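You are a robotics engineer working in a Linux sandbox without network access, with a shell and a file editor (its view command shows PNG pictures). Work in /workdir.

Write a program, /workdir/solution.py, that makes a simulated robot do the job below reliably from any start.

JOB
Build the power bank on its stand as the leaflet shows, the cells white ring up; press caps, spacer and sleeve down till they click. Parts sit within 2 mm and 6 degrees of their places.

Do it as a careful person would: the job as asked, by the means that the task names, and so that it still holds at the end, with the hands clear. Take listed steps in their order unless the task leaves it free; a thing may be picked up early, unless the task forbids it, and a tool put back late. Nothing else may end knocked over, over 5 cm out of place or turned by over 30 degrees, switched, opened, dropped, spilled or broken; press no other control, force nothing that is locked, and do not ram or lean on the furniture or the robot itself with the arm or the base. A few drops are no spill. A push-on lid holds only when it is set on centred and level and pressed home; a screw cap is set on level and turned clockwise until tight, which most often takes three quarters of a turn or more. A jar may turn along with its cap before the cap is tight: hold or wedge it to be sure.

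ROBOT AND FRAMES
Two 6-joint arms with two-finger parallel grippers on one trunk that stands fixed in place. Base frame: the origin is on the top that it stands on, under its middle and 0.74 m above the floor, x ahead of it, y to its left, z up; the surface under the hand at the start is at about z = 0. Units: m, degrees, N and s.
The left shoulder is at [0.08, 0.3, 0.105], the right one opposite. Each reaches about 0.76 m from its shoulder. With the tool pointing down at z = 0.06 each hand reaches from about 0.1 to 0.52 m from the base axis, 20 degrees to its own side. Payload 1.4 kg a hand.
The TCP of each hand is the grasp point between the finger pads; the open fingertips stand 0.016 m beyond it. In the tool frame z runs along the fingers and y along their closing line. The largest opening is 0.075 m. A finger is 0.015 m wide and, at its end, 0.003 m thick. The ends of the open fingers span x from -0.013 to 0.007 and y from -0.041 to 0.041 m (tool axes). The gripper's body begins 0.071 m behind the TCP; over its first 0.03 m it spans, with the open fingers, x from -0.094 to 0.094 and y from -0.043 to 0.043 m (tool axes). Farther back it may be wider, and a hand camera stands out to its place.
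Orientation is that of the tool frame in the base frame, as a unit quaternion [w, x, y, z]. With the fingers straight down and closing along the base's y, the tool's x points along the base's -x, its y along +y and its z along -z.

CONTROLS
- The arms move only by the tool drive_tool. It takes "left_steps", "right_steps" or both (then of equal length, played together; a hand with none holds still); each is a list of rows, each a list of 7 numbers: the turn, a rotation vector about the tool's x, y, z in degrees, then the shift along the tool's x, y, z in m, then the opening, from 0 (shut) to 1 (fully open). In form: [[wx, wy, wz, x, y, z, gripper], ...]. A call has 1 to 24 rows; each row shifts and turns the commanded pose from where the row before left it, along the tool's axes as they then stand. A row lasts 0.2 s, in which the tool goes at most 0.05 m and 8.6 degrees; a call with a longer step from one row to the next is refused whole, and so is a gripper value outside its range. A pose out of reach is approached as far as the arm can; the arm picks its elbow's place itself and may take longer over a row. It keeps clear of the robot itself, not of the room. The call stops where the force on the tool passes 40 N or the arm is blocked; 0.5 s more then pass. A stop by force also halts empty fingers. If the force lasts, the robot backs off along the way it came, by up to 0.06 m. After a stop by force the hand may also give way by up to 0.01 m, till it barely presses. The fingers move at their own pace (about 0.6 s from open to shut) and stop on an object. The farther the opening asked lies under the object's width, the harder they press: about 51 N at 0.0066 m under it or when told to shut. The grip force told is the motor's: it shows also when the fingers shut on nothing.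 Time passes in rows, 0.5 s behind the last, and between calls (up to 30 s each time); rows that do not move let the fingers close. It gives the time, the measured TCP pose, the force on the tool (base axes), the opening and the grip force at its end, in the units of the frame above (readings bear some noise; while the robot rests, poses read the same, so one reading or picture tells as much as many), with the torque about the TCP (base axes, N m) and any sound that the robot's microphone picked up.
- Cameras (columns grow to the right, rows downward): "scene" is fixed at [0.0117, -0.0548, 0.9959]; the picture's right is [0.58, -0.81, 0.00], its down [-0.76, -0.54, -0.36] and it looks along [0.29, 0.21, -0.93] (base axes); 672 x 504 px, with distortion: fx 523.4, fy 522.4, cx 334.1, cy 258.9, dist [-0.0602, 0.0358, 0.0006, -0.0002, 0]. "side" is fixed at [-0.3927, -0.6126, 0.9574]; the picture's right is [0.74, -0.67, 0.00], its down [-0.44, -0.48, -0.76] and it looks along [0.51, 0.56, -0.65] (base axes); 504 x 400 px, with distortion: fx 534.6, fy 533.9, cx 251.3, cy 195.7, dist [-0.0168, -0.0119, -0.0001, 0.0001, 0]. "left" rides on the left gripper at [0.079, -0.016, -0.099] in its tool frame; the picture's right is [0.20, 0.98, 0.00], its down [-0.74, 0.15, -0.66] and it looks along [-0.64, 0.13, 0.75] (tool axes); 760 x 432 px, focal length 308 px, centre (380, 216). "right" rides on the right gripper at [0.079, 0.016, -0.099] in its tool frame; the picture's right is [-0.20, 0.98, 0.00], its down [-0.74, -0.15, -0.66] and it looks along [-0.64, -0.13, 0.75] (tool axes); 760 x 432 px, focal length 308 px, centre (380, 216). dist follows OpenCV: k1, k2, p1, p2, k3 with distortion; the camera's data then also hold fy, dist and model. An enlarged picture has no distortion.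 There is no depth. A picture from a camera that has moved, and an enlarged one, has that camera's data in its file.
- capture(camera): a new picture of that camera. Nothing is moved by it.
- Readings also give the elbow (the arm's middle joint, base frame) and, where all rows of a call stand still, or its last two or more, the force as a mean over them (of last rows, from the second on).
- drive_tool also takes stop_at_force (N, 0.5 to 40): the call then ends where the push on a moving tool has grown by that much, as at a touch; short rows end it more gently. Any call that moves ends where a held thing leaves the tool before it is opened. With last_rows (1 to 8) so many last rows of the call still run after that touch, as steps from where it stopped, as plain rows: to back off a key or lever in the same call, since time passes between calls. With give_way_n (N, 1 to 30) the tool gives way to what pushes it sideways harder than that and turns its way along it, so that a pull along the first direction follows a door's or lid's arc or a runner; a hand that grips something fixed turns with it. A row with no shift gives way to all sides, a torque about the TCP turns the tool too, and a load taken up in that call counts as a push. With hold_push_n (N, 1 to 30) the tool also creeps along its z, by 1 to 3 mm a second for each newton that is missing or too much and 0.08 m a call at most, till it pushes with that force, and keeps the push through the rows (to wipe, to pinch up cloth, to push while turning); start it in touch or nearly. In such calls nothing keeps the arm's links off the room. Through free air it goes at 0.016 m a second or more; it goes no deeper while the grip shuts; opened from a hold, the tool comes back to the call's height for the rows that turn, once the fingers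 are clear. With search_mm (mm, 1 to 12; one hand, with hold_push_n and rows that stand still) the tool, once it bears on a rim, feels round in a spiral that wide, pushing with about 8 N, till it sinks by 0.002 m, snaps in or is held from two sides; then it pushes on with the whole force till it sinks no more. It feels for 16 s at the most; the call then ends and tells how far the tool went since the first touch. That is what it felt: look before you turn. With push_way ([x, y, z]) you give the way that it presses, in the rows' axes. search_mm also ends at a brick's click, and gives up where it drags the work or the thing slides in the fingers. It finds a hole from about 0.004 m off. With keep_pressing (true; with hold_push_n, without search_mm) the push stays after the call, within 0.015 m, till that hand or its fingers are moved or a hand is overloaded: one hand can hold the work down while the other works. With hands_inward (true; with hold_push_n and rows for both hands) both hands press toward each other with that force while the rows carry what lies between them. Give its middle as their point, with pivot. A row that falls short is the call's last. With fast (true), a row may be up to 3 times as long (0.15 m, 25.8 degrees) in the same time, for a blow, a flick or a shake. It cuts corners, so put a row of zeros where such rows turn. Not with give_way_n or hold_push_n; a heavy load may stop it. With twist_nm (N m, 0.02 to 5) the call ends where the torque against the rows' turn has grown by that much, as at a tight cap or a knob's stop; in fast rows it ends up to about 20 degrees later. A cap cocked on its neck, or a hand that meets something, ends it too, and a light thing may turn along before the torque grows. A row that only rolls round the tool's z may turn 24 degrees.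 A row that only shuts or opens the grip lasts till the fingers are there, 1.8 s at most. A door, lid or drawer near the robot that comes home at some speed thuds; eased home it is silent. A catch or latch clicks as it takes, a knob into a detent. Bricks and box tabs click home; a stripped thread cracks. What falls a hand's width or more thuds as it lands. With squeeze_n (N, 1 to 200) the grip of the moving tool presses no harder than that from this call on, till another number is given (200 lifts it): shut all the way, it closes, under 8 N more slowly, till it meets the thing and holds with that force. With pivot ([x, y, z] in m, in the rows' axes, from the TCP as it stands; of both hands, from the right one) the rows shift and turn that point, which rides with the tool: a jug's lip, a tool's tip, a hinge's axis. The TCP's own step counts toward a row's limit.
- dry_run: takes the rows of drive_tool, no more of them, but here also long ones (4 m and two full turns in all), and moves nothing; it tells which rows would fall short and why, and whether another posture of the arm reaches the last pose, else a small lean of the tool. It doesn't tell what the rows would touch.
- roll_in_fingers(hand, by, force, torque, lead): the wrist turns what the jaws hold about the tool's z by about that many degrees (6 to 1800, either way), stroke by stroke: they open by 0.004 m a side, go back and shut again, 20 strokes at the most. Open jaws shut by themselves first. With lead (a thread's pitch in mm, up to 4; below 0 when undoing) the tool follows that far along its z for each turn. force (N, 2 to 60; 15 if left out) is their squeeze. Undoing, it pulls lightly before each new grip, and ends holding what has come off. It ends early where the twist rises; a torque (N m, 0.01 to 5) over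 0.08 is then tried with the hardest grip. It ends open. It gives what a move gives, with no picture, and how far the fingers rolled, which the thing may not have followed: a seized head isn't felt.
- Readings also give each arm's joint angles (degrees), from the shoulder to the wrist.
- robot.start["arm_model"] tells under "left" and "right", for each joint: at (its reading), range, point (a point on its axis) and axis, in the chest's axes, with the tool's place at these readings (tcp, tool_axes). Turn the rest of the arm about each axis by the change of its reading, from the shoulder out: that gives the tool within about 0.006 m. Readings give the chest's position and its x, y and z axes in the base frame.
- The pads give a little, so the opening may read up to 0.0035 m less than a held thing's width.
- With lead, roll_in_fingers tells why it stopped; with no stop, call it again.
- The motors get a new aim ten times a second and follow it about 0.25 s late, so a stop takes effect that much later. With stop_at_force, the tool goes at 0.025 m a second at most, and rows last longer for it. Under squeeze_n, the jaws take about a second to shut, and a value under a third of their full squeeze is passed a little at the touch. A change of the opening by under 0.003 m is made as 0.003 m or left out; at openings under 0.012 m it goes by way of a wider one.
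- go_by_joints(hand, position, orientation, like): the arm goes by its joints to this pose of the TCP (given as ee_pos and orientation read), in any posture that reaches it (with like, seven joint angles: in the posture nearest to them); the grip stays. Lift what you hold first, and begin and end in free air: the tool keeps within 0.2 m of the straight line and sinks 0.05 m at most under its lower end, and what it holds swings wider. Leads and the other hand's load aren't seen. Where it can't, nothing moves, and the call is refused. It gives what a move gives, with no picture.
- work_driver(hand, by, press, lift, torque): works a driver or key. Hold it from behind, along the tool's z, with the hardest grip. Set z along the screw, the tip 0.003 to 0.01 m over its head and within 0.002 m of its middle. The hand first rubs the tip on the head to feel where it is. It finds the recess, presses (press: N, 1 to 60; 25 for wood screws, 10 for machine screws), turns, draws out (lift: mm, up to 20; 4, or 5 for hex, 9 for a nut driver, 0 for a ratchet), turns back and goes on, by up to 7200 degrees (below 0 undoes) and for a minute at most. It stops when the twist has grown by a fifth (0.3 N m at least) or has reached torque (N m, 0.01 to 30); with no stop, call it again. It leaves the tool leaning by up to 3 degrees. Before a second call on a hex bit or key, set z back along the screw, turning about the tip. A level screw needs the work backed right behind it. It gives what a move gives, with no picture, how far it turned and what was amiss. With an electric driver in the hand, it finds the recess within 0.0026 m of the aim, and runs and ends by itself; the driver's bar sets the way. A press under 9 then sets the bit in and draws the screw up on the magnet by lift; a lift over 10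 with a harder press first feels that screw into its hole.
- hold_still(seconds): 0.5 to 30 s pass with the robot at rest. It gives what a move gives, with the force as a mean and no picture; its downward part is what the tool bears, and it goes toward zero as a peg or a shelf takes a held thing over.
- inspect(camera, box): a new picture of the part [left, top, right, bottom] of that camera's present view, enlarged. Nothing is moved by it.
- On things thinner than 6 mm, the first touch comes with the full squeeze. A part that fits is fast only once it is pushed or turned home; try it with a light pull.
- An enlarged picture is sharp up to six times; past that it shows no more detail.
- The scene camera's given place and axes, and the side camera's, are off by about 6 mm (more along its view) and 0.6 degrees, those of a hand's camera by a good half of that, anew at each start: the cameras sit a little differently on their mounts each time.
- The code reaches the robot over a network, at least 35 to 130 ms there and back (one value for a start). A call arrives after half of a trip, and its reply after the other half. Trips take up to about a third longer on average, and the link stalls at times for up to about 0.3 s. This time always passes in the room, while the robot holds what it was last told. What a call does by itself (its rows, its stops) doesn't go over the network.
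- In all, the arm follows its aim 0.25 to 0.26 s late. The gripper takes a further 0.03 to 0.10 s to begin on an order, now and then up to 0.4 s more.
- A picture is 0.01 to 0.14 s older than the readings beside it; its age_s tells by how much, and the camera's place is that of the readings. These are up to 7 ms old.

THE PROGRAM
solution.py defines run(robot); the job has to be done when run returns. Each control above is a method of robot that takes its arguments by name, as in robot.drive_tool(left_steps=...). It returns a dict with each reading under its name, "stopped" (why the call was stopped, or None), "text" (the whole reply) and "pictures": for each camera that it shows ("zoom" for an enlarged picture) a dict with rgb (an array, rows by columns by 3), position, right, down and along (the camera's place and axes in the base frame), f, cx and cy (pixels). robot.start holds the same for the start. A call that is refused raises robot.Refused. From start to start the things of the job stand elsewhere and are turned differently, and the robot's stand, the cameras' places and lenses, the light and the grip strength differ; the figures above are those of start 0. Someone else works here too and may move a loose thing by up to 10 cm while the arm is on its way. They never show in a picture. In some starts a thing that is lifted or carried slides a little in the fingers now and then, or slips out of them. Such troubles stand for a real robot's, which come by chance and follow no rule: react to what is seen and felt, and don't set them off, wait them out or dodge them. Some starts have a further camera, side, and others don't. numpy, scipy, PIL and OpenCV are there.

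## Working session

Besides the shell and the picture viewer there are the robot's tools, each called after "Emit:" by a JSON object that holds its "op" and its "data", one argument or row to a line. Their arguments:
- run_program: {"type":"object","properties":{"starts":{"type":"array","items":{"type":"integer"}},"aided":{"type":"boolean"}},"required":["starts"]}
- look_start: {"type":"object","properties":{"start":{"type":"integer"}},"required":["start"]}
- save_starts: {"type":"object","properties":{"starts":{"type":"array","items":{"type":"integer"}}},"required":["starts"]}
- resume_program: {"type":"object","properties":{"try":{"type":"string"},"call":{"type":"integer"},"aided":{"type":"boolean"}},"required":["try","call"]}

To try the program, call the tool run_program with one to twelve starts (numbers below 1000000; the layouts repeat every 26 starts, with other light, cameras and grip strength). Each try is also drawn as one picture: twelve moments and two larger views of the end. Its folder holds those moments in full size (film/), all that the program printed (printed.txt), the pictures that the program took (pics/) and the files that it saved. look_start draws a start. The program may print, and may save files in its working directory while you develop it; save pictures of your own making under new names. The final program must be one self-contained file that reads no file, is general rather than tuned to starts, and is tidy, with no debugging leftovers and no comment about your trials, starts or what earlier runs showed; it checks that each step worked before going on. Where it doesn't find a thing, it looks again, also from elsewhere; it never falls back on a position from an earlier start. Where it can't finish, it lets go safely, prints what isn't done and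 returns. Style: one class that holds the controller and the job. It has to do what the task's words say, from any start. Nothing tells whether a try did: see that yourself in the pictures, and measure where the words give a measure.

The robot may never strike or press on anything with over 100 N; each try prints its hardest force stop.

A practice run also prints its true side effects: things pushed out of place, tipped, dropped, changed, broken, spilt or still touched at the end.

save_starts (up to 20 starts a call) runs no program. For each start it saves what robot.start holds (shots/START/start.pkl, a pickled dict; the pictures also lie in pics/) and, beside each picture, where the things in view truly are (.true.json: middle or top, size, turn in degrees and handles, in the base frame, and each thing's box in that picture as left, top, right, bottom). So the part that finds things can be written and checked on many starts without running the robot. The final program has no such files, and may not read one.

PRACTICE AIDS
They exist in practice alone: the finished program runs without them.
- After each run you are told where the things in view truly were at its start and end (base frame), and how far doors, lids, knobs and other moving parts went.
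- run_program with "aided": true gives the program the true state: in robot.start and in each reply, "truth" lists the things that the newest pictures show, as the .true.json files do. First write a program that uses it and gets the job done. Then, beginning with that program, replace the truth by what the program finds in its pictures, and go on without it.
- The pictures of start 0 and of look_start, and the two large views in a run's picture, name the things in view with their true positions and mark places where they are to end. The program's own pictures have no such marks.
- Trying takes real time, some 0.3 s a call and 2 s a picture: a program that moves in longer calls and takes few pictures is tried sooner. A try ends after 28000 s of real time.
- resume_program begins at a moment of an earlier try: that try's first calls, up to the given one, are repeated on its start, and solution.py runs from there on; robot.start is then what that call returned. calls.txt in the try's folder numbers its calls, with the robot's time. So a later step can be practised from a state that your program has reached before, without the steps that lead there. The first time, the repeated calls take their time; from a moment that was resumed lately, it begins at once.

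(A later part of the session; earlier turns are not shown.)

```bash
cd /workdir; cat src/a_geom.py src/b_arm.py src/c_shapes.py
```

```text
"""Builds the power bank on its stand with two soft, camera-guided arms."""
import itertools
from types import SimpleNamespace as Record

import cv2
import numpy as np
from scipy.linalg import block_diag
from scipy.ndimage import binary_opening, distance_transform_edt, grey_opening, map_coordinates
from scipy.spatial import ConvexHull
from scipy.spatial.transform import Rotation

MM = 1e-3
DEG = np.pi / 180
EX, EY, EZ = np.eye(3)


# ---------------------------------------------------------------- rigid motions

def rot(v):
    """Rotation matrix of a rotation vector."""
    return cv2.Rodrigues(np.asarray(v, float))[0]


def rotvec(R):
    return Rotation.from_matrix(R).as_rotvec()


def frame(R=None, p=None):
    X = np.eye(4)
    if R is not None:
        X[:3, :3] = R
    if p is not None:
        X[:3, 3] = p
    return X


def shift(x=0.0, y=0.0, z=0.0):
    return frame(p=(x, y, z))


def turn(axis, angle):
    return frame(rot(axis * angle))


def flat(x, y, z, yaw):
    return frame(rot(EZ * yaw), (x, y, z))


def inv(X):
    return frame(X[:3, :3].T, -X[:3, :3].T @ X[:3, 3])


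def apply(X, points):
    return np.asarray(points) @ X[:3, :3].T + X[:3, 3]


def nudge(X, d):
    """X shifted by d[:3] and turned by d[3:], both along its own axes."""
    return X @ frame(rot(d[3:]), d[:3])


def offset(A, B):
    """The d for which nudge(A, d) is B."""
    D = inv(A) @ B
    return np.r_[D[:3, 3], rotvec(D[:3, :3])]


def adjoint(X):
    """Carries a small shift and turn from the axes of X to those that X is given in."""
    R, p = X[:3, :3], X[:3, 3]
    return np.block([[R, np.cross(p, R.T).T], [np.zeros((3, 3)), R]])


def spread(*sigma):
    """Covariance of a pose from three shifts in mm and three turns in degrees."""
    return np.diag(np.multiply(sigma, [MM] * 3 + [DEG] * 3) ** 2)


def yaw_of(X):
    return np.arctan2(X[1, 0], X[0, 0])


def tilt_of(X):
    return np.arccos(np.clip(X[2, 2], -1, 1))


def unit(v):
    return v / np.maximum(np.linalg.norm(v, axis=-1, keepdims=True), 1e-12)


# ---------------------------------------------------------------- shapes (given in mm)

def rounded(length, width, radius, z, x=0.0, y=0.0, steps=4):
    """Level outline of a rectangle with rounded corners."""
    points = []
    for k, (sx, sy) in enumerate(((1, 1), (-1, 1), (-1, -1), (1, -1))):
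        a = (k + np.linspace(0, 1, steps + 1)) * np.pi / 2
        points.append(np.c_[x + sx * (length / 2 - radius) + radius * np.cos(a),
                            y + sy * (width / 2 - radius) + radius * np.sin(a), np.full(len(a), z)])
    return np.vstack(points) * MM


def disc(radius, z, x=0.0, y=0.0, steps=20, phase=0.0):
    a = (np.arange(steps) + phase) * 2 * np.pi / steps
    return np.c_[x + radius * np.cos(a), y + radius * np.sin(a), np.full(steps, z)] * MM


def slab(length, width, radius, z0, z1, bevel=0.0, x=0.0, y=0.0, steps=4):
    """Corner points of an upright prism whose upper and lower edges are bevelled."""
    rings = [(0, z0 + bevel), (0, z1 - bevel)]
    if bevel:
        rings += [(0.3 * bevel, z0 + 0.3 * bevel), (0.3 * bevel, z1 - 0.3 * bevel), (bevel, z0), (bevel, z1)]
    return np.vstack([rounded(length - 2 * d, width - 2 * d, max(radius - d, 0.01), z, x, y, steps)
                      for d, z in rings])


def planes(points):
    """Bounding planes (outward normal, offset) of the convex hull of the points."""
    return np.unique(ConvexHull(points).equations.round(5), axis=0)


def hidden(eye, points, bounds, margin):
    """Which points lie behind or in a convex body, grown by the margin, as seen from the eye."""
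    start = bounds[:, :3] @ eye + bounds[:, 3] - margin
    rate = (points - eye) @ bounds[:, :3].T
    t = -start / np.where(np.abs(rate) < 1e-12, 1e-12, rate)
    enter = np.where(rate < 0, t, 0).max(axis=1)
    leave = np.where(rate >= 0, t, 1).min(axis=1)
    return enter < np.minimum(leave, 1)


# ---------------------------------------------------------------- the arms

UPPER_ARM, FOREARM, WRIST_LINK = 0.264, np.array([0.245, 0.0, 0.06]), 0.074
SHOULDER = np.array([0.02, 0.0, 0.1051])
WRIST_TO_TCP, WRIST_MOTOR = np.array([0.044, 0.0, 0.1662]), np.array([0.0, 0.0, 0.05])
TOOL_AT_ZERO = np.array([[0.0, 0.0, 1.0], [0.0, 1.0, 0.0], [-1.0, 0.0, 0.0]])
BASES = {'left': np.array([0.06, 0.3, 0.0]), 'right': np.array([0.06, -0.3, 0.0])}
LIMITS = np.array([[-145, -86, -84, -87, -86, -116], [145, 115, 82, 87, 86, 116]]) * DEG


def about(axis, angle):
    """Rotation matrices about the x (0), y (1) or z (2) axis for an array of angles."""
    R = np.zeros(np.shape(angle) + (3, 3))
    i, j = (axis + 1) % 3, (axis + 2) % 3
    R[..., axis, axis] = 1
    R[..., i, i] = R[..., j, j] = np.cos(angle)
    R[..., j, i] = np.sin(angle)
    R[..., i, j] = -R[..., j, i]
    return R


def chain(base, q):
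    """Tool poses and the shoulder, elbow, forearm end, wrist and wrist motor points for arrays of joint angles."""
    q = np.asarray(q)
    R = about(2, q[..., 0])
    joints = [base + R @ SHOULDER]
    for k, link in ((1, EZ * UPPER_ARM), (2, FOREARM), (3, EX * WRIST_LINK)):
        R = R @ about(1, q[..., k])
        joints.append(joints[-1] + R @ link)
    joints.append(joints[-1] + R @ WRIST_MOTOR)
    R = R @ about(2, q[..., 4]) @ about(0, q[..., 5]) @ TOOL_AT_ZERO
    X = np.zeros(q.shape[:-1] + (4, 4))
    X[..., :3, :3], X[..., :3, 3], X[..., 3, 3] = R, joints[3] + R @ WRIST_TO_TCP, 1
    return X, np.stack(joints, -2)


def forward(base, q):
    return chain(base, q)[0]


def inverse(base, X):
    """Joint angles (elbow up) for arrays of tool poses; NaN where the arm is too short."""
    R = X[..., :3, :3]
    w = X[..., :3, 3] - R @ WRIST_TO_TCP - base
    q1 = np.arctan2(w[..., 1], w[..., 0])
    M = about(2, -q1) @ R @ TOOL_AT_ZERO.T
    pitch = np.arctan2(-M[..., 2, 0], M[..., 0, 0])
    a = np.hypot(w[..., 0], w[..., 1]) - WRIST_LINK * np.cos(pitch) - SHOULDER[0]
    b = w[..., 2] + WRIST_LINK * np.sin(pitch) - SHOULDER[2]
    fore = np.linalg.norm(FOREARM)
    c = (a * a + b * b - UPPER_ARM ** 2 - fore ** 2) / (2 * UPPER_ARM * fore)
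    bend = np.arccos(np.where(np.abs(c) < 0.98, c, np.nan))
    q2 = np.arctan2(a, b) - np.arctan2(fore * np.sin(bend), UPPER_ARM + fore * np.cos(bend))
    q3 = bend - np.arctan2(FOREARM[0], FOREARM[2])
    return np.stack([q1, q2, q3, pitch - q2 - q3, np.arcsin(np.clip(M[..., 1, 0], -1, 1)),
                     np.arctan2(-M[..., 1, 2], M[..., 1, 1])], -1)


def slack(q):
    """Distance of the joint angles from their nearest limit; negative where they are out of reach."""
    return np.nan_to_num(np.minimum(q - LIMITS[0], LIMITS[1] - q).min(-1), nan=-1.0)


def jacobian(base, q):
    """Motion of the tool along and about its own axes for each joint."""
    X = forward(base, np.vstack([q, q + 1e-5 * np.eye(6)]))
    return np.array([offset(X[0], Y) for Y in X[1:]]).T / 1e-5


# ---------------------------------------------------------------- the parts

def model(bodies, loops=(), plain=False):
    """A thing as convex bodies and level loops on the first of them. Each comes with the colour
    weights under which its inside is brighter than its surroundings (None: its outline is unused).
    The bodies of a plain thing don't show against each other."""
    corners = np.vstack([points for points, _ in bodies])
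    return Record(bodies=bodies, loops=loops, plain=plain, bounds=[planes(points) for points, _ in bodies],
                  corners=corners[ConvexHull(corners).vertices], low=corners.min(0), high=corners.max(0),
                  middle=(corners.min(0) + corners.max(0)) / 2)


def jaws(width):
    """Both fingers and the gripper's body in the tool's axes."""
    tip = [(5.8, 0, 16), (-4.6, 0, 16), (7, 1.7, 15.4), (6.8, 2.73, 15), (-4.6, 2, 15.4),
           (5, 0, -3), (-21.3, 0, -3), (6.8, 5.9, -3), (-19, 4, -3)]
    root = [(7.5, 0, -2), (-21, 0, -2), (7.5, 6.5, -2), (-21, 6.5, -2), (-55, 0, -32),
            (7.5, 0, -57), (-95, 0, -45), (-95, 30, -45), (7.5, 31, -45), (7.5, 31, -57)]
    return model([((np.array(points) * MM + EY * (width / 2 + 0.18 * MM)) * [1, side, 1], weights)
                  for points, weights in ((tip, DARK), (root, None)) for side in (1, -1)] +
                 [(slab(104, 90, 1, -80, -56, x=-43, steps=1), None)])


DARK, LIGHT = (-0.25, -0.45, -0.3), (0.7, -0.1, 0.4)
ROW = np.arange(-2, 3) * 21.0
PINS, PORTS = (-47.0, 47.0), (-26.0, 26.0)
MODELS = {
    'stand': model([(slab(150.1, 80.1, 5.4, 13.4, 13.8), (-0.1, -0.9, 1))],
                   [(rounded(121, 37.4, 16.4, 17), (0.5, 0.5, 0)), (rounded(114.8, 30.8, 13.1, 16.5), (-0.5, -0.5, 0))]),
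    'holder': model([(slab(167.4, 43, 3, 0, 16), DARK)], [(disc(11, 16, x, steps=8, phase=0.5), DARK) for x in ROW * 32 / 21]),
    'foot cap': model([(np.vstack([slab(113.4, 29.4, 12.6, 0, 4.5, 0.6), slab(109.6, 26, 11, 5, 9.8, 0.3)]),
                        (-0.4, -0.4, -0.2))]),
    'plate': model([(slab(105.2, 21.4, 8.8, 0, 1.2), (1, -0.6, -0.4))] +
                   [(np.vstack([disc(5.8, 1.2, x), disc(5.2, 3, x)]), (-0.9, 0.1, 0.8)) for x in ROW]),
    'spacer': model([(slab(106.2, 22.2, 8.9, 0, 22, 0.25, steps=3), LIGHT)],
                    [(disc(9.8, 22, x, steps=12, phase=0.5), DARK) for x in ROW]),
    'cell': model([(np.vstack([disc(8.7, 0), disc(9.2, 0.5), disc(9.2, 63.4), disc(8.9, 63.8)]), (0.5, -1, 0.6)),
                   (np.vstack([disc(4.1, 64), disc(4.1, 65)]), None)], [(disc(7.33, 64.2), (0, 1, 0))]),
    'bridge': model([(slab(109.6, 25.4, 10.7, 0, 10.3, 1), (1, -1, 0))],
                    [(rounded(6.2, 12.2, 1, 10.4, x), (0, 0.5, 0.5)) for x in ROW]),
    'board': model([(slab(101.8, 18.5, 5.8, 0, 1.6), (-1, 0.7, -0.2))] +
                   [(slab(14.2, 6.6, 0.3, 1.6, 10.2, 0, x, steps=1), None) for x in PORTS],
                   [(disc(1.85, 1.6, x), (1, -0.6, 0)) for x in PINS] +
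                   [(rounded(12.6, 5, 0.1, 10.2, x, steps=1), DARK) for x in PORTS]),
    'sleeve': model([(slab(113.4, 29.4, 12.6, 0, 86), (-0.4, -0.6, 1))] +
                    [(slab(60.4, 0.1, 0.01, 35.7, 54, y=y, steps=1), (0.6, 0, -0.6)) for y in (-14.65, 14.65)],
                    [(rounded(111, 27, 11.4, z), (0.3, 0, -1)) for z in (0, 86)]),
    'top cap': model([(slab(113.4, 29.4, 12.6, 3.2, 7, 0.45), LIGHT), (slab(109.6, 26, 11, 0, 3.2), None)],
                     [(rounded(15.4, 7.4, 0.1, 7, x, steps=1), DARK) for x in PORTS] + [(disc(4.5, 7.5), DARK)]),
    'dust cap': model([(slab(20, 12, 2.6, 5, 9, 0.4), (1, -0.4, -0.6)), (slab(13.7, 6, 0.5, 0, 5), (1, -0.4, -0.6))],
                      plain=True),
}
```

```bash
cd /workdir; cat src/d_vision.py
```

```text
# ---------------------------------------------------------------- pictures

TABLE_COLOUR = np.array([85.0, 125.0, 104.0], np.float32)


def table_gain(rgb):
    """Gains that bring the green table top to its usual colour; None where it doesn't show."""
    r, g, b = (pixels := rgb[::4, ::4].reshape(-1, 3).astype(np.float32)).T
    table = pixels[(g > 1.3 * r) & (g > 1.06 * b) & (b > 1.05 * r) & (g < 2.6 * r) & (g > 40) & (g < 250)]
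    if len(table) < 0.04 * len(pixels):
        return None
    lit = table[table[:, 1] >= np.median(table[:, 1])]
    return TABLE_COLOUR / np.median(lit, axis=0)


def camera_pose(picture):
    axes = np.c_[picture['right'], picture['down'], picture['along']]
    return frame(Rotation.from_matrix(axes).as_matrix(), picture['position'])


def pixels(view, points):
    """Where points in the camera's axes lie in the view."""
    return points[..., :2] / np.maximum(points[..., 2:], 1e-3) * view.f + view.centre


def rays(view, where):
    where = (np.asarray(where, float) - view.centre) / view.f
    return np.concatenate([where, np.ones_like(where[..., :1])], -1)


def inside(view, where, border=0):
    height, width = view.image.shape[:2]
    return np.all((where >= border) & (where <= [width - 1 - border, height - 1 - border]), -1)


def sample(image, where):
    where = np.asarray(where, np.float32)
    return cv2.remap(image, where[..., 0], where[..., 1], cv2.INTER_LINEAR, borderMode=cv2.BORDER_REPLICATE)


def shrunk(view, factor):
    if factor <= 1:
        return view
    image = cv2.resize(view.image, None, fx=1 / factor, fy=1 / factor, interpolation=cv2.INTER_AREA)
    return Record(image=image, f=view.f / factor, centre=(view.centre + 0.5) / factor - 0.5)


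def coarsened(view):
    """The view at the size at which its colours are read."""
    if not hasattr(view, 'coarse'):
        view.coarse = shrunk(view, view.f / 1050)
    return view.coarse


def cropped(view, where, margin):
    low = np.maximum(where.min(0) - margin, 0).astype(int)
    high = (where.max(0) + margin).astype(int)
    return Record(image=view.image[low[1]:high[1], low[0]:high[0]], f=view.f, centre=view.centre - low)


def outline(view, X, shape, step, blockers=()):
    """Points on the edges that the shape shows from pose X in the camera's axes, about a step of pixels
    apart, with their outward normals in the picture, their colour weights and the share that is in sight.
    Blockers are (pose in the camera's axes, model, margin)."""
    eye = inv(X)[:3, 3]
    lines = [(points, weights, k, True) for k, (points, weights) in enumerate(shape.bodies) if weights]
    lines += [(points, weights, 0, False) for points, weights in shape.loops
              if (eye[2] > points[0, 2]) == (points[0, 2] > 0)]
    found = []
    for points, weights, owner, hull in lines:
        seen = apply(X, points)
        where = pixels(view, seen)
        a = cv2.convexHull(where.astype(np.float32), returnPoints=False)[:, 0] if hull else np.arange(len(points))
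        b = np.roll(a, -1)
        along = where[b] - where[a]
        length = np.linalg.norm(along, axis=1) + 1e-9
        count = int(np.clip(length.sum() / step, 10, 400))
        run = (np.arange(count) + 0.5) * length.sum() / count
        k = np.searchsorted(np.cumsum(length), run)
        t = 1 + (run - np.cumsum(length)[k]) / length[k]
        t = (t * seen[a[k], 2] / (t * seen[a[k], 2] + (1 - t) * seen[b[k], 2]))[:, None]
        sense = np.sign(np.sum(where[a, 0] * where[b, 1] - where[a, 1] * where[b, 0]))
        found.append(np.c_[points[a[k]] * (1 - t) + points[b[k]] * t, sense * unit(along[k])[:, ::-1] * [1, -1],
                           np.tile(weights, (count, 1)), np.full(count, owner)])
    found = np.vstack(found)
    points, owner = found[:, :3], found[:, 8]
    shown = np.ones(len(points), bool)
    for k, bounds in enumerate(shape.bounds):
        shown &= (owner == k) | ~hidden(eye, points + unit(points - eye) * (0.03 if shape.plain else -MM), bounds, 0.15 * MM)
    seen = apply(X, points)
    clear = shown & inside(view, pixels(view, seen), 4) & (seen[:, 2] > 0.02)
    for Y, other, margin in blockers:
        ends = apply(inv(Y), seen - unit(seen) * (2.5 * margin + 0.5 * MM))
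        for bounds in other.bounds:
            clear &= ~hidden(inv(Y)[:3, 3], ends, bounds, margin)
    found = found[clear]
    return found[:, :3], found[:, 3:5], found[:, 5:8], clear.sum() / max(shown.sum(), 1)


def edge_offsets(view, where, normals, weights, reach):
    """How far along each normal the best edge of the wanted colour lies, and whether there is one."""
    steps = np.arange(-reach - 3, reach + 4)
    line = where[:, None] + steps[None, :, None] * normals[:, None]
    aside = 1.5 * (normals[:, ::-1] * [-1, 1])[:, None]
    profile = np.einsum('ijk,ik->ij', sum(sample(view.image, line + k * aside) for k in (-1, 0, 1)) / 3, weights)
    fall = (profile[:, :-4] + 2 * profile[:, 1:-3] - 2 * profile[:, 3:-1] - profile[:, 4:]) / 6
    steps = steps[3:-3]
    peak = (fall[:, 1:-1] >= fall[:, :-2]) & (fall[:, 1:-1] >= fall[:, 2:])
    score = np.where(peak, fall[:, 1:-1] * np.exp(-0.5 * (steps / (0.8 * reach)) ** 2), -1)
    i, j = np.arange(len(where)), score.argmax(1)
    before, best, after = fall[i, j], fall[i, j + 1], fall[i, j + 2]
    fine = np.clip(0.5 * (before - after) / np.minimum(before - 2 * best + after, -1e-6), -0.5, 0.5)
    return steps[j] + fine, (score[i, j] > 0) & (best > 3)


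def pixel_rates(view, X, points, normals):
    """How far edge points move along their normals in the picture as the pose is nudged."""
    seen = apply(X, points)
    g = np.c_[normals, -np.sum(normals * seen[:, :2], 1) / seen[:, 2]] * view.f / seen[:, 2:] @ X[:3, :3]
    return np.c_[g, np.cross(points, g)]


def rough_pose(view, X, shape, prior, blockers):
    """The best match of the outline among poses that the prior allows, and the step of that search in pixels."""
    middle = (shape.low + shape.high) / 2
    rates = pixel_rates(view, X, np.tile(middle, (2, 1)), np.eye(2))
    scatter = rates @ prior @ rates.T
    reach = min(3 * np.sqrt(np.linalg.eigvalsh(scatter)[-1]) + 3, 300)
    factor = max(1.0, reach / 18)
    small = shrunk(view, factor)
    smooth = cv2.GaussianBlur(small.image, (0, 0), 0.9)
    slopes = [cv2.Sobel(smooth, -1, 1, 0) / -8, cv2.Sobel(smooth, -1, 0, 1) / -8]
    span = np.arange(-round(reach / factor), round(reach / factor) + 1)
    moves = np.stack(np.meshgrid(span, span), -1).reshape(-1, 2)
    unlikely = 0.02 * np.sum(moves @ np.linalg.inv(scatter / factor ** 2 + np.eye(2)) * moves, 1)
    toward = unit(X[:3, :3].T @ apply(X, middle))
    radius = (shape.high - shape.low)[:2].max() / 2 * small.f / X[2, 3]

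    def tries(sigma):
        count = min(int(2.5 * sigma * radius / 2 + 0.5), 5)
        return np.linspace(-2.5 * sigma, 2.5 * sigma, 2 * count + 1) if count else [0.0]

    best = (-np.inf, X, moves[0] * 0)
    variances, axes = np.linalg.eigh(prior[3:, 3:])
    for angle, scale in itertools.product(tries(np.sqrt(variances[-1])),
                                          tries(np.sqrt(toward @ prior[:3, :3] @ toward) / X[2, 3])):
        Y = nudge(X, np.r_[toward * scale * X[2, 3], axes[:, -1] * angle])
        points, normals, weights, _ = outline(small, Y, shape, max(2, radius / 9), blockers)
        if len(points) < 6:
            continue
        where = pixels(small, apply(Y, points))[:, None] + moves
        score = np.zeros(len(moves))
        for w in np.unique(weights, axis=0):
            these = np.all(weights == w, 1)
            fall = sum(sample(slope @ w.astype(np.float32), where[these]) * normals[these, k, None]
                       for k, slope in enumerate(slopes))
            score += np.clip(fall, -3, 6).sum(0)
        score = score / len(points) - unlikely
        if score.max() > best[0]:
            best = (score.max(), Y, moves[score.argmax()])
    _, Y, move = best
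    ray = unit(apply(Y, middle))
    swing = frame(rot(np.cross(ray, unit(rays(small, pixels(small, ray) + move)))))
    d = offset(X, Y) + prior @ rates.T @ np.linalg.solve(scatter + 1e-3 * np.eye(2), move * factor)
    Z = nudge(X, d)
    Z[:3, 3] += unit(apply(swing @ Y, middle)) * np.linalg.norm(apply(Z, middle)) - apply(Z, middle)
    return Z, factor


def fit_pose(view, X, shape, prior, blockers=()):
    """Fits the shape's edges to the view, starting from the expected pose X with its covariance.
    Gives the pose, the information that the picture holds about it, its pull against the expectation,
    the matched share of the edges in sight, and the share that is in sight; None where next to nothing is."""
    points, normals, _, _ = outline(view, X, shape, 12, blockers)
    if len(points) < 5:
        return None
    rates = pixel_rates(view, X, points, normals)
    reach = 2.5 * np.sqrt(np.sum(rates @ prior * rates, 1).mean())
    view = cropped(view, pixels(view, apply(X, shape.corners)), 3 * reach + 20)
    Y = X
    if reach > 9:
        Y, factor = rough_pose(view, X, shape, prior, blockers)
        reach = 4 * factor
    stiffness = np.linalg.inv(prior)
    for reach in (max(reach, 4), max(reach / 1.5, 4), max(reach / 2.5, 3), max(reach / 4, 3), 3):
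        level = shrunk(view, reach / 7)
        reach = int(round(min(reach, 7)))
        points, normals, weights, share = outline(level, Y, shape, 4, blockers)
        if len(points) < 8:
            return None
        where = pixels(level, apply(Y, points))
        offsets, good = edge_offsets(level, where, normals, weights, reach)
        goal = where + offsets[:, None] * normals
        for _ in range(3):
            miss = np.sum((goal - pixels(level, apply(Y, points))) * normals, 1)
            rates = pixel_rates(level, Y, points, normals)
            w = good / (1 + (miss / (0.35 * reach)) ** 2) ** 2 * min(1.0, 60 / len(points))
            information = rates.T @ (rates * w[:, None])
            Y = nudge(Y, np.linalg.solve(information + stiffness, rates.T @ (w * miss) + stiffness @ offset(Y, X)))
    close = max(1.2, 0.3 * MM * view.f / Y[2, 3])
    return Record(pose=Y, information=information, pull=stiffness @ offset(X, Y),
                  match=np.mean(good & (np.abs(miss) < close)), share=share, count=len(points))


def cell_end(view, X):
    """Which end of a cell shows where the pose X has its top: 1 for the white ring round the nub, -1 for the
    plain metal one, and 0 where it faces away."""
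    where = pixels(view, apply(X, [disc(radius, 64.3) for radius in np.linspace(2.5, 5.8, 10)]))
    if unit(inv(X)[:3, 3] - EZ * 0.064)[2] < 0.2 or not inside(view, where).all():
        return 0
    white = sample(view.image, where).min(-1)
    return np.sign(np.median(np.ptp(white, axis=0)) / white.mean() - 0.15)


def mosaic(whole, tiles, zoom):
    """One undistorted view from enlarged pictures of the same camera, evened out in brightness."""
    height, width = np.multiply(whole['rgb'].shape[:2], zoom)
    view = Record(image=np.zeros((height, width, 3), np.float32), f=whole['f'] * zoom,
                  centre=np.array([whole['cx'], whole['cy']]) * zoom - 0.5)
    gain = table_gain(whole['rgb'])
    gain = np.ones(3) if gain is None else gain
    for tile in tiles:
        k = view.f / tile['f']
        move = np.c_[np.eye(2) * k, view.centre - k * (np.array([tile['cx'], tile['cy']]) - 0.5)]
        rgb = tile['rgb'].astype(np.float32)
        same = cv2.warpAffine(whole['rgb'], np.c_[np.eye(2) * zoom / k, (0.5 * (zoom - 1) - move[:, 2]) / k],
                              rgb.shape[1::-1], borderMode=cv2.BORDER_REPLICATE)
        rgb *= (gain * np.median((same[::6, ::6] + 1.0) / (rgb[::6, ::6] + 1.0))).astype(np.float32)
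        cv2.warpAffine(rgb, move, (int(width), int(height)), view.image, borderMode=cv2.BORDER_TRANSPARENT)
    return view


# ---------------------------------------------------------------- finding things

# Ranges of log(red / green), log(blue / green) and brightness.
COLOURS = {
    'table': ((-0.56, -0.24), (-0.3, -0.09), (35, 255)),
    'card': ((0.03, 0.24), (-0.33, -0.1), (45, 230)),
    'stand': ((-0.17, -0.035), (0.02, 0.16), (50, 170)),
    'holder': ((-0.12, 0.12), (-0.12, 0.12), (0, 80)),
    'foot cap': ((-0.2, 0.2), (-0.25, 0.2), (0, 62)),
    'plate': ((0.26, 0.65), (-0.55, -0.17), (60, 400)),
    'spacer': ((-0.1, 0.09), (-0.14, 0.02), (105, 400)),
    'cell': ((0.05, 0.8), (0.35, 1.3), (35, 400)),
    'bridge': ((0.8, 2.5), (-0.45, 0.25), (55, 400)),
    'board': ((-1.3, -0.45), (-0.7, -0.31), (35, 200)),
    'sleeve': ((-1.6, -0.25), (0.17, 1.0), (25, 400)),
    'top cap': ((-0.07, 0.05), (-0.045, 0.06), (100, 400)),
    'dust cap': ((0.42, 1.0), (-1.6, -0.65), (70, 400)),
}
BENCH = np.array([[-0.1, -0.62], [0.64, 0.82]])


def coloured(view, *names):
    """Mask of the pixels that have one of the named colours."""
    if not hasattr(view, 'tints'):
        r, g, b = cv2.split(cv2.GaussianBlur(view.image, (0, 0), 0.8) + 1)
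        view.tints = cv2.merge([np.log(r / g), np.log(b / g), np.maximum(np.maximum(r, g), b)])
    return np.any([cv2.inRange(view.tints, *np.transpose(COLOURS[name])) for name in names], 0)


def lookup(view, mask, points):
    """The mask's value at points given in the camera's axes; 0 outside the view."""
    scale = view.f / np.maximum(points[..., 2], 1e-3)
    u, v = (np.rint(points[..., k] * scale + view.centre[k]).astype(int) for k in (0, 1))
    within = (u >= 0) & (v >= 0) & (u < mask.shape[1]) & (v < mask.shape[0]) & (points[..., 2] > 0.02)
    return within * mask[v * within, u * within]


def likely_places(view, eye, kind, rest, count):
    """Places at which the resting thing's colour fills its outline and the bench shows round it, best first."""
    to_camera = inv(eye)
    corners = apply(rest, MODELS[kind].corners)
    low, high = corners.min(0), corners.max(0)
    size = (high - low)[:2] / 2
    heights = (0.8 * high[2], 0.45 * high[2]) if high[2] > 0.04 else (high[2],)
    scale = view.f / max(eye[2, 3], 0.1)
    kernel = cv2.getStructuringElement(cv2.MORPH_ELLIPSE, (2 * int(scale * min(0.013, size.min() * 1.15)) + 1,) * 2)
    ground, tinted = coloured(view, 'table', 'card'), coloured(view, kind)
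    if kind == 'cell':  # from above, little but its white top shows
        own = (cv2.dilate(tinted.astype(np.uint8), kernel) > 0) & ~ground
    else:
        speck = np.ones((1, 1) if kind == 'spacer' else (2, 2), np.uint8)
        own = cv2.morphologyEx(cv2.morphologyEx(tinted.astype(np.uint8), cv2.MORPH_OPEN, speck), cv2.MORPH_CLOSE, kernel) > 0
    way = rays(view, np.argwhere(own[::2, ::2])[:, ::-1] * 2) @ eye[:3, :3].T
    way = way[way[:, 2] < -0.1]
    pitch = np.clip(size.min() / 3, 3 * MM, 7 * MM)
    spots = np.rint((eye[:2, 3] + way[:, :2] * (heights[0] - eye[2, 3]) / way[:, 2:]) / pitch)
    spots = np.unique(spots @ [1, 1j]) * pitch
    spots = np.c_[spots.real, spots.imag, np.zeros(len(spots))]
    spots = spots[np.all((spots[:, :2] > BENCH[0]) & (spots[:, :2] < BENCH[1]), 1)]
    square = np.stack(np.meshgrid(np.linspace(-0.85, 0.85, 6), np.linspace(-0.7, 0.7, 3)), -1).reshape(-1, 2)
    border = np.array([(x, y) for x in np.linspace(-1, 1, 5) for y in (-1, 0, 1) if max(abs(x), abs(y)) == 1])
    within = np.vstack([np.c_[square * size, np.full(len(square), z)] for z in heights])
    around = [np.c_[border * (size + 7 * MM), np.full(len(border), z)] for z in (low[2], high[2])]
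    yaws = np.arange(0, np.pi, 10 * DEG) if size.max() > 1.2 * size.min() else np.zeros(1)
    scores = np.zeros((len(spots), len(yaws)))
    middles = apply(to_camera, spots)[:, None].astype(np.float32)
    for k, yaw in enumerate(yaws):
        R = to_camera[:3, :3] @ rot(EZ * yaw)
        clear = np.any([lookup(view, ground, middles + ring @ R.T) for ring in around], 0).mean(1)
        some = clear > 0.3
        spill = np.all([lookup(view, tinted, middles[some] + ring @ R.T) for ring in around], 0).mean(1)
        scores[some, k] = (lookup(view, own, middles[some] + within @ R.T).mean(1) - spill) * (0.3 + 0.7 * clear[some])
    places = []
    while len(places) < count and scores.size and scores.max() > 0.3:
        i, k = np.unravel_index(scores.argmax(), scores.shape)
        places.append(flat(*spots[i], yaws[k]))
        scores[np.linalg.norm(spots - spots[i], axis=1) < max(size.max(), 0.017)] = 0
    return places


def silhouette(view, X, shape, margin):
    """Mask of the pixels within a margin of a shape that has the pose X in the camera's axes."""
    mask, corners = np.zeros(view.image.shape[:2], np.uint8), apply(X, shape.corners)
    if corners[:, 2].min() > 0.03:
        hull = cv2.convexHull(np.rint(pixels(view, corners)).astype(np.int32))
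        cv2.fillConvexPoly(mask, hull, 1)
        cv2.polylines(mask, [hull], True, 1, int(2 * margin * view.f / corners[:, 2].mean()) + 1)
    return mask > 0


def grown(mask, by):
    """The mask widened by so many pixels."""
    return cv2.distanceTransform((~mask).astype(np.uint8), cv2.DIST_L2, 3) <= by


def colour_votes(view, kind, explained, scale):
    """How much each pixel speaks for a thing of that kind: its colour does, unless the patch is too wide or
    is explained by something else, and bare ground speaks against it. The scale is in pixels to the metre."""
    size = (MODELS[kind].high - MODELS[kind].low) * scale
    own = cv2.morphologyEx((coloured(view, kind) & ~explained).astype(np.uint8), cv2.MORPH_OPEN, np.ones((2, 2), np.uint8)) > 0
    gap, wide = min(0.011 * scale, 0.45 * size[1]), 0.8 * np.linalg.norm(np.sort(size)[:2])
    own = ~grown(~grown(own, gap), gap)
    own &= ~grown(~grown(~own, wide), 1.5 * wide)
    return np.where(own, 1, np.where(coloured(view, 'table', 'card'), -1, -0.25 * ~explained)).astype(np.float32)


def skin(shape, dice, count=120):
    """Points all over a shape, counted from its middle, and the outward area that each stands for."""
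    hull = ConvexHull(shape.corners - shape.middle)
    corners = hull.points[hull.simplices]
    areas = np.linalg.norm(np.cross(corners[:, 1] - corners[:, 0], corners[:, 2] - corners[:, 0]), axis=1) / 2
    faces = np.searchsorted(np.cumsum(areas), (np.arange(count) + 0.5) * areas.sum() / count)
    return np.einsum('ij,ijk->ik', dice.dirichlet(np.ones(3), count), corners[faces]), hull.equations[faces, :3] / count


def likely_poses(sights, shape, rests, region, apart):
    """Poses, however tilted, in which a shape covers the most votes of all the sights, with their merits, best
    first. A sight is a view, its camera's pose and its votes; the region is a box for the shape's middle."""
    dice = np.random.default_rng(0)
    points, areas = np.float32(skin(shape, dice))

    def merit(turns, middles):
        R = np.float32(np.swapaxes(turns.as_matrix(), 1, 2))
        where, facing = points @ R + np.float32(middles[:, None]), areas @ R
        lowest = where[..., 2].min(1)
        total = -(np.minimum(lowest, 0) / 0.02) ** 2 - 0.5 * np.abs(lowest) - 10 * np.abs(middles - middles.clip(*region)).sum(1)
        for view, eye, votes in sights:
            ray = where - np.float32(eye[:3, 3])
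            shown = np.maximum(-np.sum(facing * unit(ray), -1), 0)
            total += np.sum(shown * lookup(view, votes, ray @ np.float32(eye[:3, :3])), 1)
        return total

    middles = [region.mean(0)]
    for view, eye, votes in sights:
        way = rays(view, dice.permutation(np.argwhere(votes > 0))[:, ::-1]) @ eye[:3, :3].T
        way = np.tile(way[way[:, 2] < -0.2], (1 + 4000 // (len(way) + 1), 1))
        heights = region[0, 2] + np.ptp(region[:, 2]) * dice.random((len(way), 1)) ** 2
        spots = eye[:3, 3] + way * (heights - eye[2, 3]) / way[:, 2:]
        middles += list(spots[np.all(spots == spots.clip(*region), 1)][:4000])
    middles = np.array(middles)
    turns = (Rotation.from_euler('xyz', dice.normal(0, [0.15, 0.15, 20], middles.shape))
             * Rotation.from_matrix(dice.choice(rests, len(middles))[:, :3, :3]))
    scores, chosen = merit(turns, middles), []
    for _ in range(32):
        chosen.append(scores.argmax())
        scores[np.linalg.norm(middles - middles[chosen[-1]], axis=1) < 0.04] -= 0.03
        scores[chosen[-1]] = -np.inf
    turns, middles, parents = turns[chosen], middles[chosen], np.repeat(np.arange(32), 40)
    for scale in np.geomspace(1, 0.06, 22):
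        steps = dice.normal(0, scale, (len(parents), 6)) * dice.random((len(parents), 6)) ** 2 * np.repeat([0.025, 0.7], 3)
        steps[::40] = 0
        turns, middles = Rotation.from_rotvec(steps[:, 3:]) * turns[parents], middles[parents] + steps[:, :3]
        scores = merit(turns, middles)
        best = np.arange(32) * 40 + scores.reshape(32, 40).argmax(1)
        best = best[np.argsort(-scores[best])]
        turns, middles, scores = turns[best], middles[best], scores[best]
    return [(frame(turns[k].as_matrix(), middles[k]) @ shift(*-shape.middle), scores[k]) for k in range(32)
            if np.all(np.linalg.norm(middles[:k] - middles[k], axis=1) > apart)]
```

```bash
cd /workdir; cat src/e_room.py src/f_job.py
```

```text
# ---------------------------------------------------------------- the room

GRID = 6 * MM
LEVELS = np.arange(0, 0.34, 0.01)
COLUMNS = np.stack(np.meshgrid(*(np.arange(a, b, GRID) for a, b in BENCH.T), indexing='ij'), -1)
FEET = np.dstack([COLUMNS, np.zeros(COLUMNS.shape[:2])])
FIXTURES = [(shift(), 0.05, 0.03), (shift(), 0.025, 1.0)] + [(frame(p=base), 0.04, 0.15) for base in BASES.values()]
BASE_BOX, SHOULDER_BALL, POLE_CONE = np.array([0.041, 0.116, 0.057]), 0.055, (0.068, 0.36)
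ARM_BALLS = np.array([(0.45, 0.55, 0, 0, 0, 0.04), (0, 1, 0, 0, 0, 0.05), (0, 0.75, 0.25, 0, 0, 0.04), (0, 0.5, 0.5, 0, 0, 0.04),
                      (0, 0.25, 0.75, 0, 0, 0.04), (0, 0, 1, 0, 0, 0.045), (0, 0, 0, 0, 1, 0.048)])
ROUGH_HAND = np.array([(0, 0, -10, 45, 0), (-15, 0, -60, 55, 0), (-65, 0, -60, 55, 0), (65, 0, -95, 35, 0),
                       (-44, 0, -125, 35, 0), (-44, 0, -185, 42, 0)]) * MM
HAND_CORNERS = np.array([(x, y, z) for x, w, z in ((97, 25, -88), (-95, 45, -45), (7, 45, -55), (-80, 20, -200))
                         for y in (-w, w)]) * MM


def free_heights(view, eye, ground):
    """For each column of the bench, the lowest level through which the view sees bare ground."""
    to_camera = inv(eye)
    feet = apply(to_camera, FEET).astype(np.float32)
    heights = np.full(COLUMNS.shape[:2], np.inf)
    for z in LEVELS[LEVELS < eye[2, 3] - 0.03][::-1]:
        heights[lookup(view, ground, feet + (z * to_camera[:3, 2]).astype(np.float32))] = z
    return heights


def distance_field(heights):
    """Distances to whatever stands on the bench. What no view looks through is taken to lean back
    like the leaflets; a row in which no table shows is a wall."""
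    heights = heights.copy()
    x, y = COLUMNS[..., 0], COLUMNS[..., 1]
    bare = heights == 0
    far_edge = np.where(bare, x, -np.inf).max(0)
    behind = np.maximum(x - np.maximum(grey_opening(far_edge, 25), 0.42), 0)
    heights = np.minimum(heights, np.maximum(0.03 + 2.2 * behind, np.where(x < 0.4, 0.06, 0.13 * (x < far_edge))))
    heights[(x < 0) | (np.min([np.hypot(*(COLUMNS - X[:2, 3]).T).T for X, _, _ in FIXTURES], 0) < 0.1)] = 0
    heights[y > y[:, bare.sum(0) > 10].max() - GRID] = np.inf
    across = np.stack([cv2.distanceTransform((heights <= z).astype(np.uint8), cv2.DIST_L2, 5) for z in LEVELS], -1)
    across = np.minimum(across, 100) * GRID
    return np.stack([np.hypot(across, np.maximum(z - LEVELS - 0.005, 0)).min(-1) for z in LEVELS], -1) - np.maximum(
        heights[..., None].clip(0, 1) - LEVELS, 0) / 3


def room_distance(field, points):
    where = np.concatenate([(points[..., :2] - BENCH[0]) / GRID, points[..., 2:] / LEVELS[1]], -1)
    return map_coordinates(field, np.moveaxis(where, -1, 0), order=1, mode='nearest')


def prism_distance(X, half, height, points):
    """Signed distance of points from an upright prism with round ends that stands at pose X."""
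    p = apply(inv(X), points)
    radius = min(half[1], 0.013) if half[0] > half[1] else half[1]
    a, b = np.abs(p[..., 0]) - half[0] + radius, np.abs(p[..., 1]) - half[1] + radius
    side = np.hypot(np.maximum(a, 0), np.maximum(b, 0)) + np.minimum(np.maximum(a, b), 0) - radius
    up = np.abs(p[..., 2] - height / 2) - height / 2
    return np.hypot(np.maximum(side, 0), np.maximum(up, 0)) + np.minimum(np.maximum(side, up), 0)


def hand_balls(hand, width):
    """Balls (x, y, z, radius, room to spare) that cover the gripper and the way of its closing fingers, in the tool's axes."""
    finger = np.array([(x, y, z, r, spare) for xs, y, z, r, spare in (
        ((-3, 4), 1.4, 14.5, 1.5, 0), ((-11, -3, 5), 2, 6, 2, 0), ((-18, -7, 4), 3, -3, 3, 0),
        ((-29, -14, 1), 6, -16, 6, 1), ((-45, -24, -3), 11, -32, 11, 3), ((-80, -45, -8), 14, -50, 14, 4)) for x in xs]) * MM
    body = [(x, y, -64, 18, 5) for x in (-77, -44, -11) for y in (-27, 0, 27)]
    body += [(-29, 0, -16, 6, 1), (-45, 0, -32, 11, 3), (-80, 0, -50, 14, 4),
             (79, -16 * np.sign(hand.base[1]), -99, 20, 5), (50, 0, -90, 16, 5), (20, 0, -85, 16, 5),
             (-44, 0, -100, 30, 6), (-44, 0, -135, 30, 6), (-44, 0, -166, 36, 8), (-44, 0, -200, 36, 8)]
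    finger[:, 1] += width / 2
    return np.vstack([finger, finger * [1, -1, 1, 1, 1], np.array(body) * MM])


def placed(X, balls):
    """The centres of the balls for arrays of tool poses."""
    return balls[:, :3] @ np.swapaxes(X[..., :3, :3], -1, -2) + X[..., None, :3, 3]


def body_room(hand, q):
    """How far the commanded postures keep the open hand from where the robot stops it for its own body's sake."""
    balls = hand_balls(hand, 0.075)
    X, joints = chain(hand.base, q)
    p = placed(X, balls)
    gaps = [np.linalg.norm(p - joints[..., :1, :], axis=-1) - SHOULDER_BALL,
            np.hypot(p[..., 0], p[..., 1]) - POLE_CONE[0] + POLE_CONE[1] * p[..., 2]]
    for base in BASES.values():
        over = np.abs(p - base) - BASE_BOX
        gaps.append(np.linalg.norm(np.maximum(over, 0), axis=-1) + np.minimum(over.max(-1), 0))
    return (np.min(gaps, 0) - balls[:, 3]).min(-1)


def load_balls(X, shape):
    """Balls on the surface of a held thing."""
    counts = np.ceil((shape.high - shape.low) / 0.028).astype(int) + 1
    r = 2 * MM
    points = list(itertools.product(*(np.linspace(a + r, b - r, n) for a, b, n in zip(shape.low, shape.high, counts))))
    return np.c_[apply(X, points), np.full(len(points), r), np.zeros(len(points))]


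def arm_balls(base, q, carried):
    """Centres, radii and wanted spare room of the balls that the tool carries and of those on the arm."""
    X, joints = chain(base, q)
    return (np.concatenate([placed(X, carried), ARM_BALLS[:, :5] @ joints], -2), np.r_[carried[:, 3], ARM_BALLS[:, 5]],
            np.r_[carried[:, 4], np.full(len(ARM_BALLS), 0.01)])


# ---------------------------------------------------------------- the job

DOWN = turn(EY, np.pi)
FLIPS = np.array([np.eye(4), turn(EZ, np.pi)])
TIP = 16 * MM


def resting(kind, axis, degrees):
    """The pose of a part that lies on the table, turned over about the axis, with its middle over the origin."""
    over = turn(axis, degrees * DEG)
    corners = apply(over, MODELS[kind].corners)
    return shift(*-(corners.min(0) + corners.max(0))[:2] / 2, -corners[:, 2].min()) @ over


def grips(width, tips, along=(0,), leans=range(-30, 41, 10), bite=0.0, spin=0, roll=0, cost=0):
    """Grips on a part that rests rolled about its length: how wide it is there, the fingertips' heights and
    their places along it (mm). The fingers close across the part turned by spin, and lean about a point that
    is a bite behind their tips (degrees)."""
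    return [Record(pose=flat(x * MM, 0, (z + max(bite, 4 * abs(np.sin(lean * DEG)))) * MM, spin * DEG)
                   @ turn(EY, -lean * DEG) @ DOWN @ shift(z=bite * MM - TIP),
                   width=width * MM, roll=roll, cost=cost + abs(x) / 10)
            for z in tips for x in along for lean in leans]


def part(kind, seats=(), lead=0, sink=0, fitting=(), carrying=(), turning=(), squeeze=0, guides=(), press=None,
         waits=0.0, tumbles=(), twins=(0, 180)):
    """A part's data, lengths in mm. Seats: x and z on the stand. Lead: how high over its seat it first meets
    its place. Sink: how far it then goes in by the shoulder alone. Its grips serve for fitting it, only for
    carrying it, or only for turning it over between the hands. Guides: the parts that show its place.
    Press: 'held', or the height and the gap at which the fingertips press it home. Waits: the height at which
    it is laid out. Tumbles: the turns after which it also lies still."""
    shape, holds = MODELS[kind], [*fitting, *carrying, *turning]
    middle = shift(z=shape.bodies[0][0][:, 2].mean())
    return Record(kind=kind, seats=[shift(x * MM, 0, z * MM) for x, z in seats], lead=lead * MM, sink=sink * MM,
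                  grips=np.array([inv(resting(kind, EX, hold.roll)) @ hold.pose for hold in holds]),
                  widths=np.array([hold.width for hold in holds]), costs=np.array([hold.cost for hold in holds]),
                  fitting=slice(len(fitting)), upright=slice(len(fitting) + len(carrying)), squeeze=squeeze,
                  guides=guides, press=press, waits=shift(z=waits * MM), thin=shape.high[2] < 0.02,
                  rests=[np.eye(4)] + [resting(kind, *tumble) for tumble in tumbles],
                  twins=[middle @ turn(EX, a * DEG) @ inv(middle) for a in twins])


def overturned(width, tips, thickness, along=(0, -32, 32)):
    """The grips on a long part that lies upside down or on its side."""
    return grips(width, [tips], along, roll=180) + grips(thickness, [width - 12], along[:1], roll=90, cost=2)


ALONG = (0, -32, 32)
PARTS = {p.kind: p for p in (
    part('stand', twins=[0]),
    part('holder', twins=[0]),
    part('foot cap', [(0, 14)], 4.5, 1.5, grips(29.4, [2.6], ALONG), [], overturned(29.4, 3, 9.8),
         20, ('stand',), (5, 0), waits=13, tumbles=[(EX, 180)]),
    part('plate', [(0, 19)], 7.5, 1, grips(21.4, [-0.6], ALONG), [], overturned(21.4, 0, 3),
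         15, ('stand',), waits=13, tumbles=[(EX, 180)]),
    part('spacer', [(0, 21)], 6, 4, grips(22.2, [10]), grips(22.2, [10], ALONG[1:]),
         grips(22.2, [10], ALONG, roll=180) + grips(22, [10], (-10.5, 10.5), roll=90),
         30, ('stand',), 'held', tumbles=[(EX, 90)], twins=(0, 90, 180, 270)),
    part('cell', [(x, 22) for x in ROW], 21, 6, grips(18.4, [50], leans=range(-100, 101, 10), bite=6), [],
         grips(18.4, [50], leans=range(-105, 106, 15), bite=6, roll=180),
         25, ('spacer', 'stand', 'cell'), tumbles=[(EY, 90)]),
    part('bridge', [(0, 79.5)], 7.5, 6, grips(25.4, [3.5], ALONG), [], overturned(25.4, 3, 10.3),
         25, ('spacer', 'stand', 'cell'), waits=2.5),
    part('board', [(0, 89.8)], 4.7, 2, grips(18.5, [-1.7], ALONG) + grips(6.6, [3.5], PORTS, cost=2), [],
         overturned(18.5, 5, 2.5), 15, ('bridge', 'stand'), waits=13),
    part('sleeve', [(0, 19)], 71, 6, grips(29.4, [60, 46, 32]), grips(29.4, [60], ALONG[1:]), [],
         30, ('bridge', 'stand', 'board'), 'held', tumbles=[(EX, 90)]),
    part('top cap', [(0, 101.5)], 4, 2, grips(29.4, [3.8], ALONG), [], overturned(29.4, 1, 7),
         20, ('sleeve', 'stand'), (7, 14), tumbles=[(EX, 180)]),
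    part('dust cap', [(x, 103.5) for x in PORTS], 5, 3, grips(12, [5]),
         grips(20, [4], leans=range(-60, 61, 10), spin=90, cost=1), grips(6, [5.6], roll=180),
         15, ('top cap', 'sleeve'), (9, 0), tumbles=[(EX, 59), (EX, 90), (EX, 180)]))}

# Where there is no room for a straight grip, the fingers come askew, and the part gives way as they close.
SKEWS = np.array([shift(z=TIP) @ turn(axis, a * DEG) @ shift(z=-TIP)
                  for axis, angles in ((EX, (0, -15, 15, -30, 30)), (EZ, (-18, 18))) for a in angles])
SKEW_COSTS = np.array([0, 5, 5, 10, 10, 6, 6])
MEETINGS = np.array([flat(x, y, 0.19, yaw * DEG) @ turn(EY, -lean * DEG) @ DOWN @ turn(EZ, roll * DEG)
                     for x in (0.23, 0.29) for y in (-0.05, 0.05) for yaw in range(-90, 91, 30)
                     for lean in (40, 65, 90) for roll in range(-90, 91, 30)])
PASSING = 30
LOOKALIKES = (('spacer', 'top cap'), ('foot cap', 'holder', 'fingers'))
PEEKS = np.array([turn(EZ, yaw * DEG) @ turn(EY, lean * DEG) @ DOWN @ shift(0.015, 0, -0.09)
                  for yaw in range(0, 360, 20) for lean in (-30, -15, 0, 15, 30)])
SEARCH_ORDER = ['stand', 'plate', 'sleeve', 'top cap', 'bridge', 'board', 'spacer', 'holder', 'foot cap',
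                *['dust cap'] * 2, *['cell'] * 5]

# The sleeve is too wide to be gripped as it lies. One finger dips into an open end, under the upper wall,
# and tips it up about its far edge till the wall is in line with the fingers and can be pinched.
ENDS = np.array([np.eye(4), shift(z=86 * MM) @ turn(EY, np.pi)])
RIM, FAR_EDGE, BITE = shift(0, 14.1 * MM, 86 * MM), shift(y=-14.7 * MM), 20 * MM
DIPS = np.array([28, 35, 42]) * DEG
PINCHES = np.array([shift(x * MM, 0, -BITE) @ turn(EY, lean * DEG) @ DOWN @ flip @ shift(z=-TIP)
                    for x in (-22, 0, 22) for lean in range(-45, 46, 15) for flip in FLIPS])


def hooking(dip, share):
    """In the lying sleeve's axes: where a pinch is counted from, when that share of the tipping is done."""
    tipped = FAR_EDGE @ turn(EX, -share * dip) @ inv(FAR_EDGE)
    return tipped @ RIM @ turn(EX, (share - 1) * dip) @ shift(y=(1 - share) * BITE * np.tan(dip) / 2)


BEFORE, HOOKED, TIPPED = (np.array([hooking(dip, share) @ shift(z=back) @ PINCHES for dip in DIPS])
                          for share, back in ((0, BITE + 14 * MM), (0, 0), (1, 0)))
HOOK_COSTS = np.array([[-6], [-4], [4]]) + (PINCHES[:, 0, 3] / 0.025) ** 2

SIGNS = {'left': np.array([-1, 1, 1, 1, 1, -1]), 'right': np.array([1, 1, 1, 1, -1, 1])}
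FRICTION = np.array([0.4, 1.0, 0.75, 0.55, 0.45, 0.35]) * DEG
SCATTER = np.array([0.1, 0.2, 0.27, 0.15, 0.08, 0.13]) * DEG
BACK = np.array([1.3, 1.5, 1.8, 1.5, 1.3, 1.5]) * DEG
OFFSETS = np.array([1.6, 0.8, 1.0, 3, 2, 3.5]) * DEG
DRIFT = np.array([0.15, 0.35, 0.2, 0.2, 0.15, 0.15]) * DEG
PLAY = 0.1 * DEG
STILL, SLIP = np.zeros((6, 6)), spread(4, 0.1, 4, 0.5, 7, 0.3)
SHOVE = spread(6, 6, 0.1, 0.1, 0.1, 3)
LOOKOUTS = ((60, 60), (-45, 60), (60, -45), (0, 0), (-80, 30), (30, -80))
STEP, STEP_TURN = 0.045, 8 * DEG


def symmetries(kind, X):
    """The turns about its own axis after which a thing at pose X looks the same and can be gripped."""
    if kind == 'cell':
        level = np.arctan2(X[2, 1], X[2, 0])
        return np.array([turn(EZ, level + a * DEG) for a in range(0, 360, 15 if abs(X[2, 2]) > 0.7 else 180)])
    return FLIPS[:1] if kind == 'sleeve' and X[2, 2] < 0.7 else FLIPS


def laid(part, X):
    """The poses in which a part lies still on the table, at the place and in the direction that it has at pose X."""
    shape = MODELS[part.kind]
    long = np.argmax(shape.high - shape.low)
    return [flat(*apply(X, shape.middle)[:2], 0, np.arctan2(*X[1::-1, long]) - np.arctan2(*rest[1::-1, long])) @ flip @ rest
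            for rest in part.rests for flip in FLIPS[:1 + (abs(rest[2, 2]) < 0.9)]]


def depth_of(X, shape, grip):
    """How far the fingertips reach down beside a thing at pose X."""
    return apply(X, shape.corners)[:, 2].max() - apply(X @ grip, EZ * TIP)[2] + 5 * MM * np.sin(tilt_of(X @ grip @ DOWN))


def upward(X):
    """The steepest way along which the fingers of a tool at pose X can be drawn off what lies between them."""
    return unit(EZ - X[:3, 1] * X[2, 1])


def tip_height(X, width):
    """The height of the lower fingertip, for arrays of tool poses."""
    return X[..., 2, 3] + TIP * X[..., 2, 2] - np.abs(X[..., 2, 1]) * width / 2 - np.abs(X[..., 2, 0]) * 4 * MM


def lever(shape):
    """How far from its middle a part's fit is felt."""
    return min(1.8 * (shape.high[0] - shape.high[1]), 0.048)


def sideways(miss, shape):
    """How far a miss puts the worse end of a part aside."""
    return np.hypot(miss[0], abs(miss[1]) + lever(shape) * abs(miss[5]))


def excess(amount, scale):
    return (np.maximum(amount, 0) / scale) ** 2


def eased(count):
    return (1 - np.cos(np.arange(1, count + 1) * np.pi / count)) / 2


def best_turns(rates, miss):
    """The joint turns, the shoulder's left out, that promise the least miss when their own scatter is counted."""
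    options = []
    for chosen in itertools.product((0, 1), (0,), (0, 1), (0, 1), (0, 1), (0, 1)):
        A = rates * chosen
        turns = -np.linalg.solve(A.T @ A + 20 * np.eye(6), A.T @ miss)
        if any(chosen):
            options.append((np.sum((miss + A @ turns) ** 2) + 0.4 * np.sum((A * SCATTER) ** 2), turns * chosen))
    return min(options, key=lambda option: option[0])[1]


def level_spread(X, *sigma):
    """A spread along the base's axes, carried into those of the pose X."""
    A = adjoint(frame(X[:3, :3].T))
    return A @ spread(*sigma) @ A.T


def finger_spread(X, cov):
    """A spread about the fingertips along the tool's axes, carried into those of a thing held at pose X."""
    A = adjoint(inv(X) @ shift(z=TIP - 4 * MM))
    return A @ cov @ A.T
```

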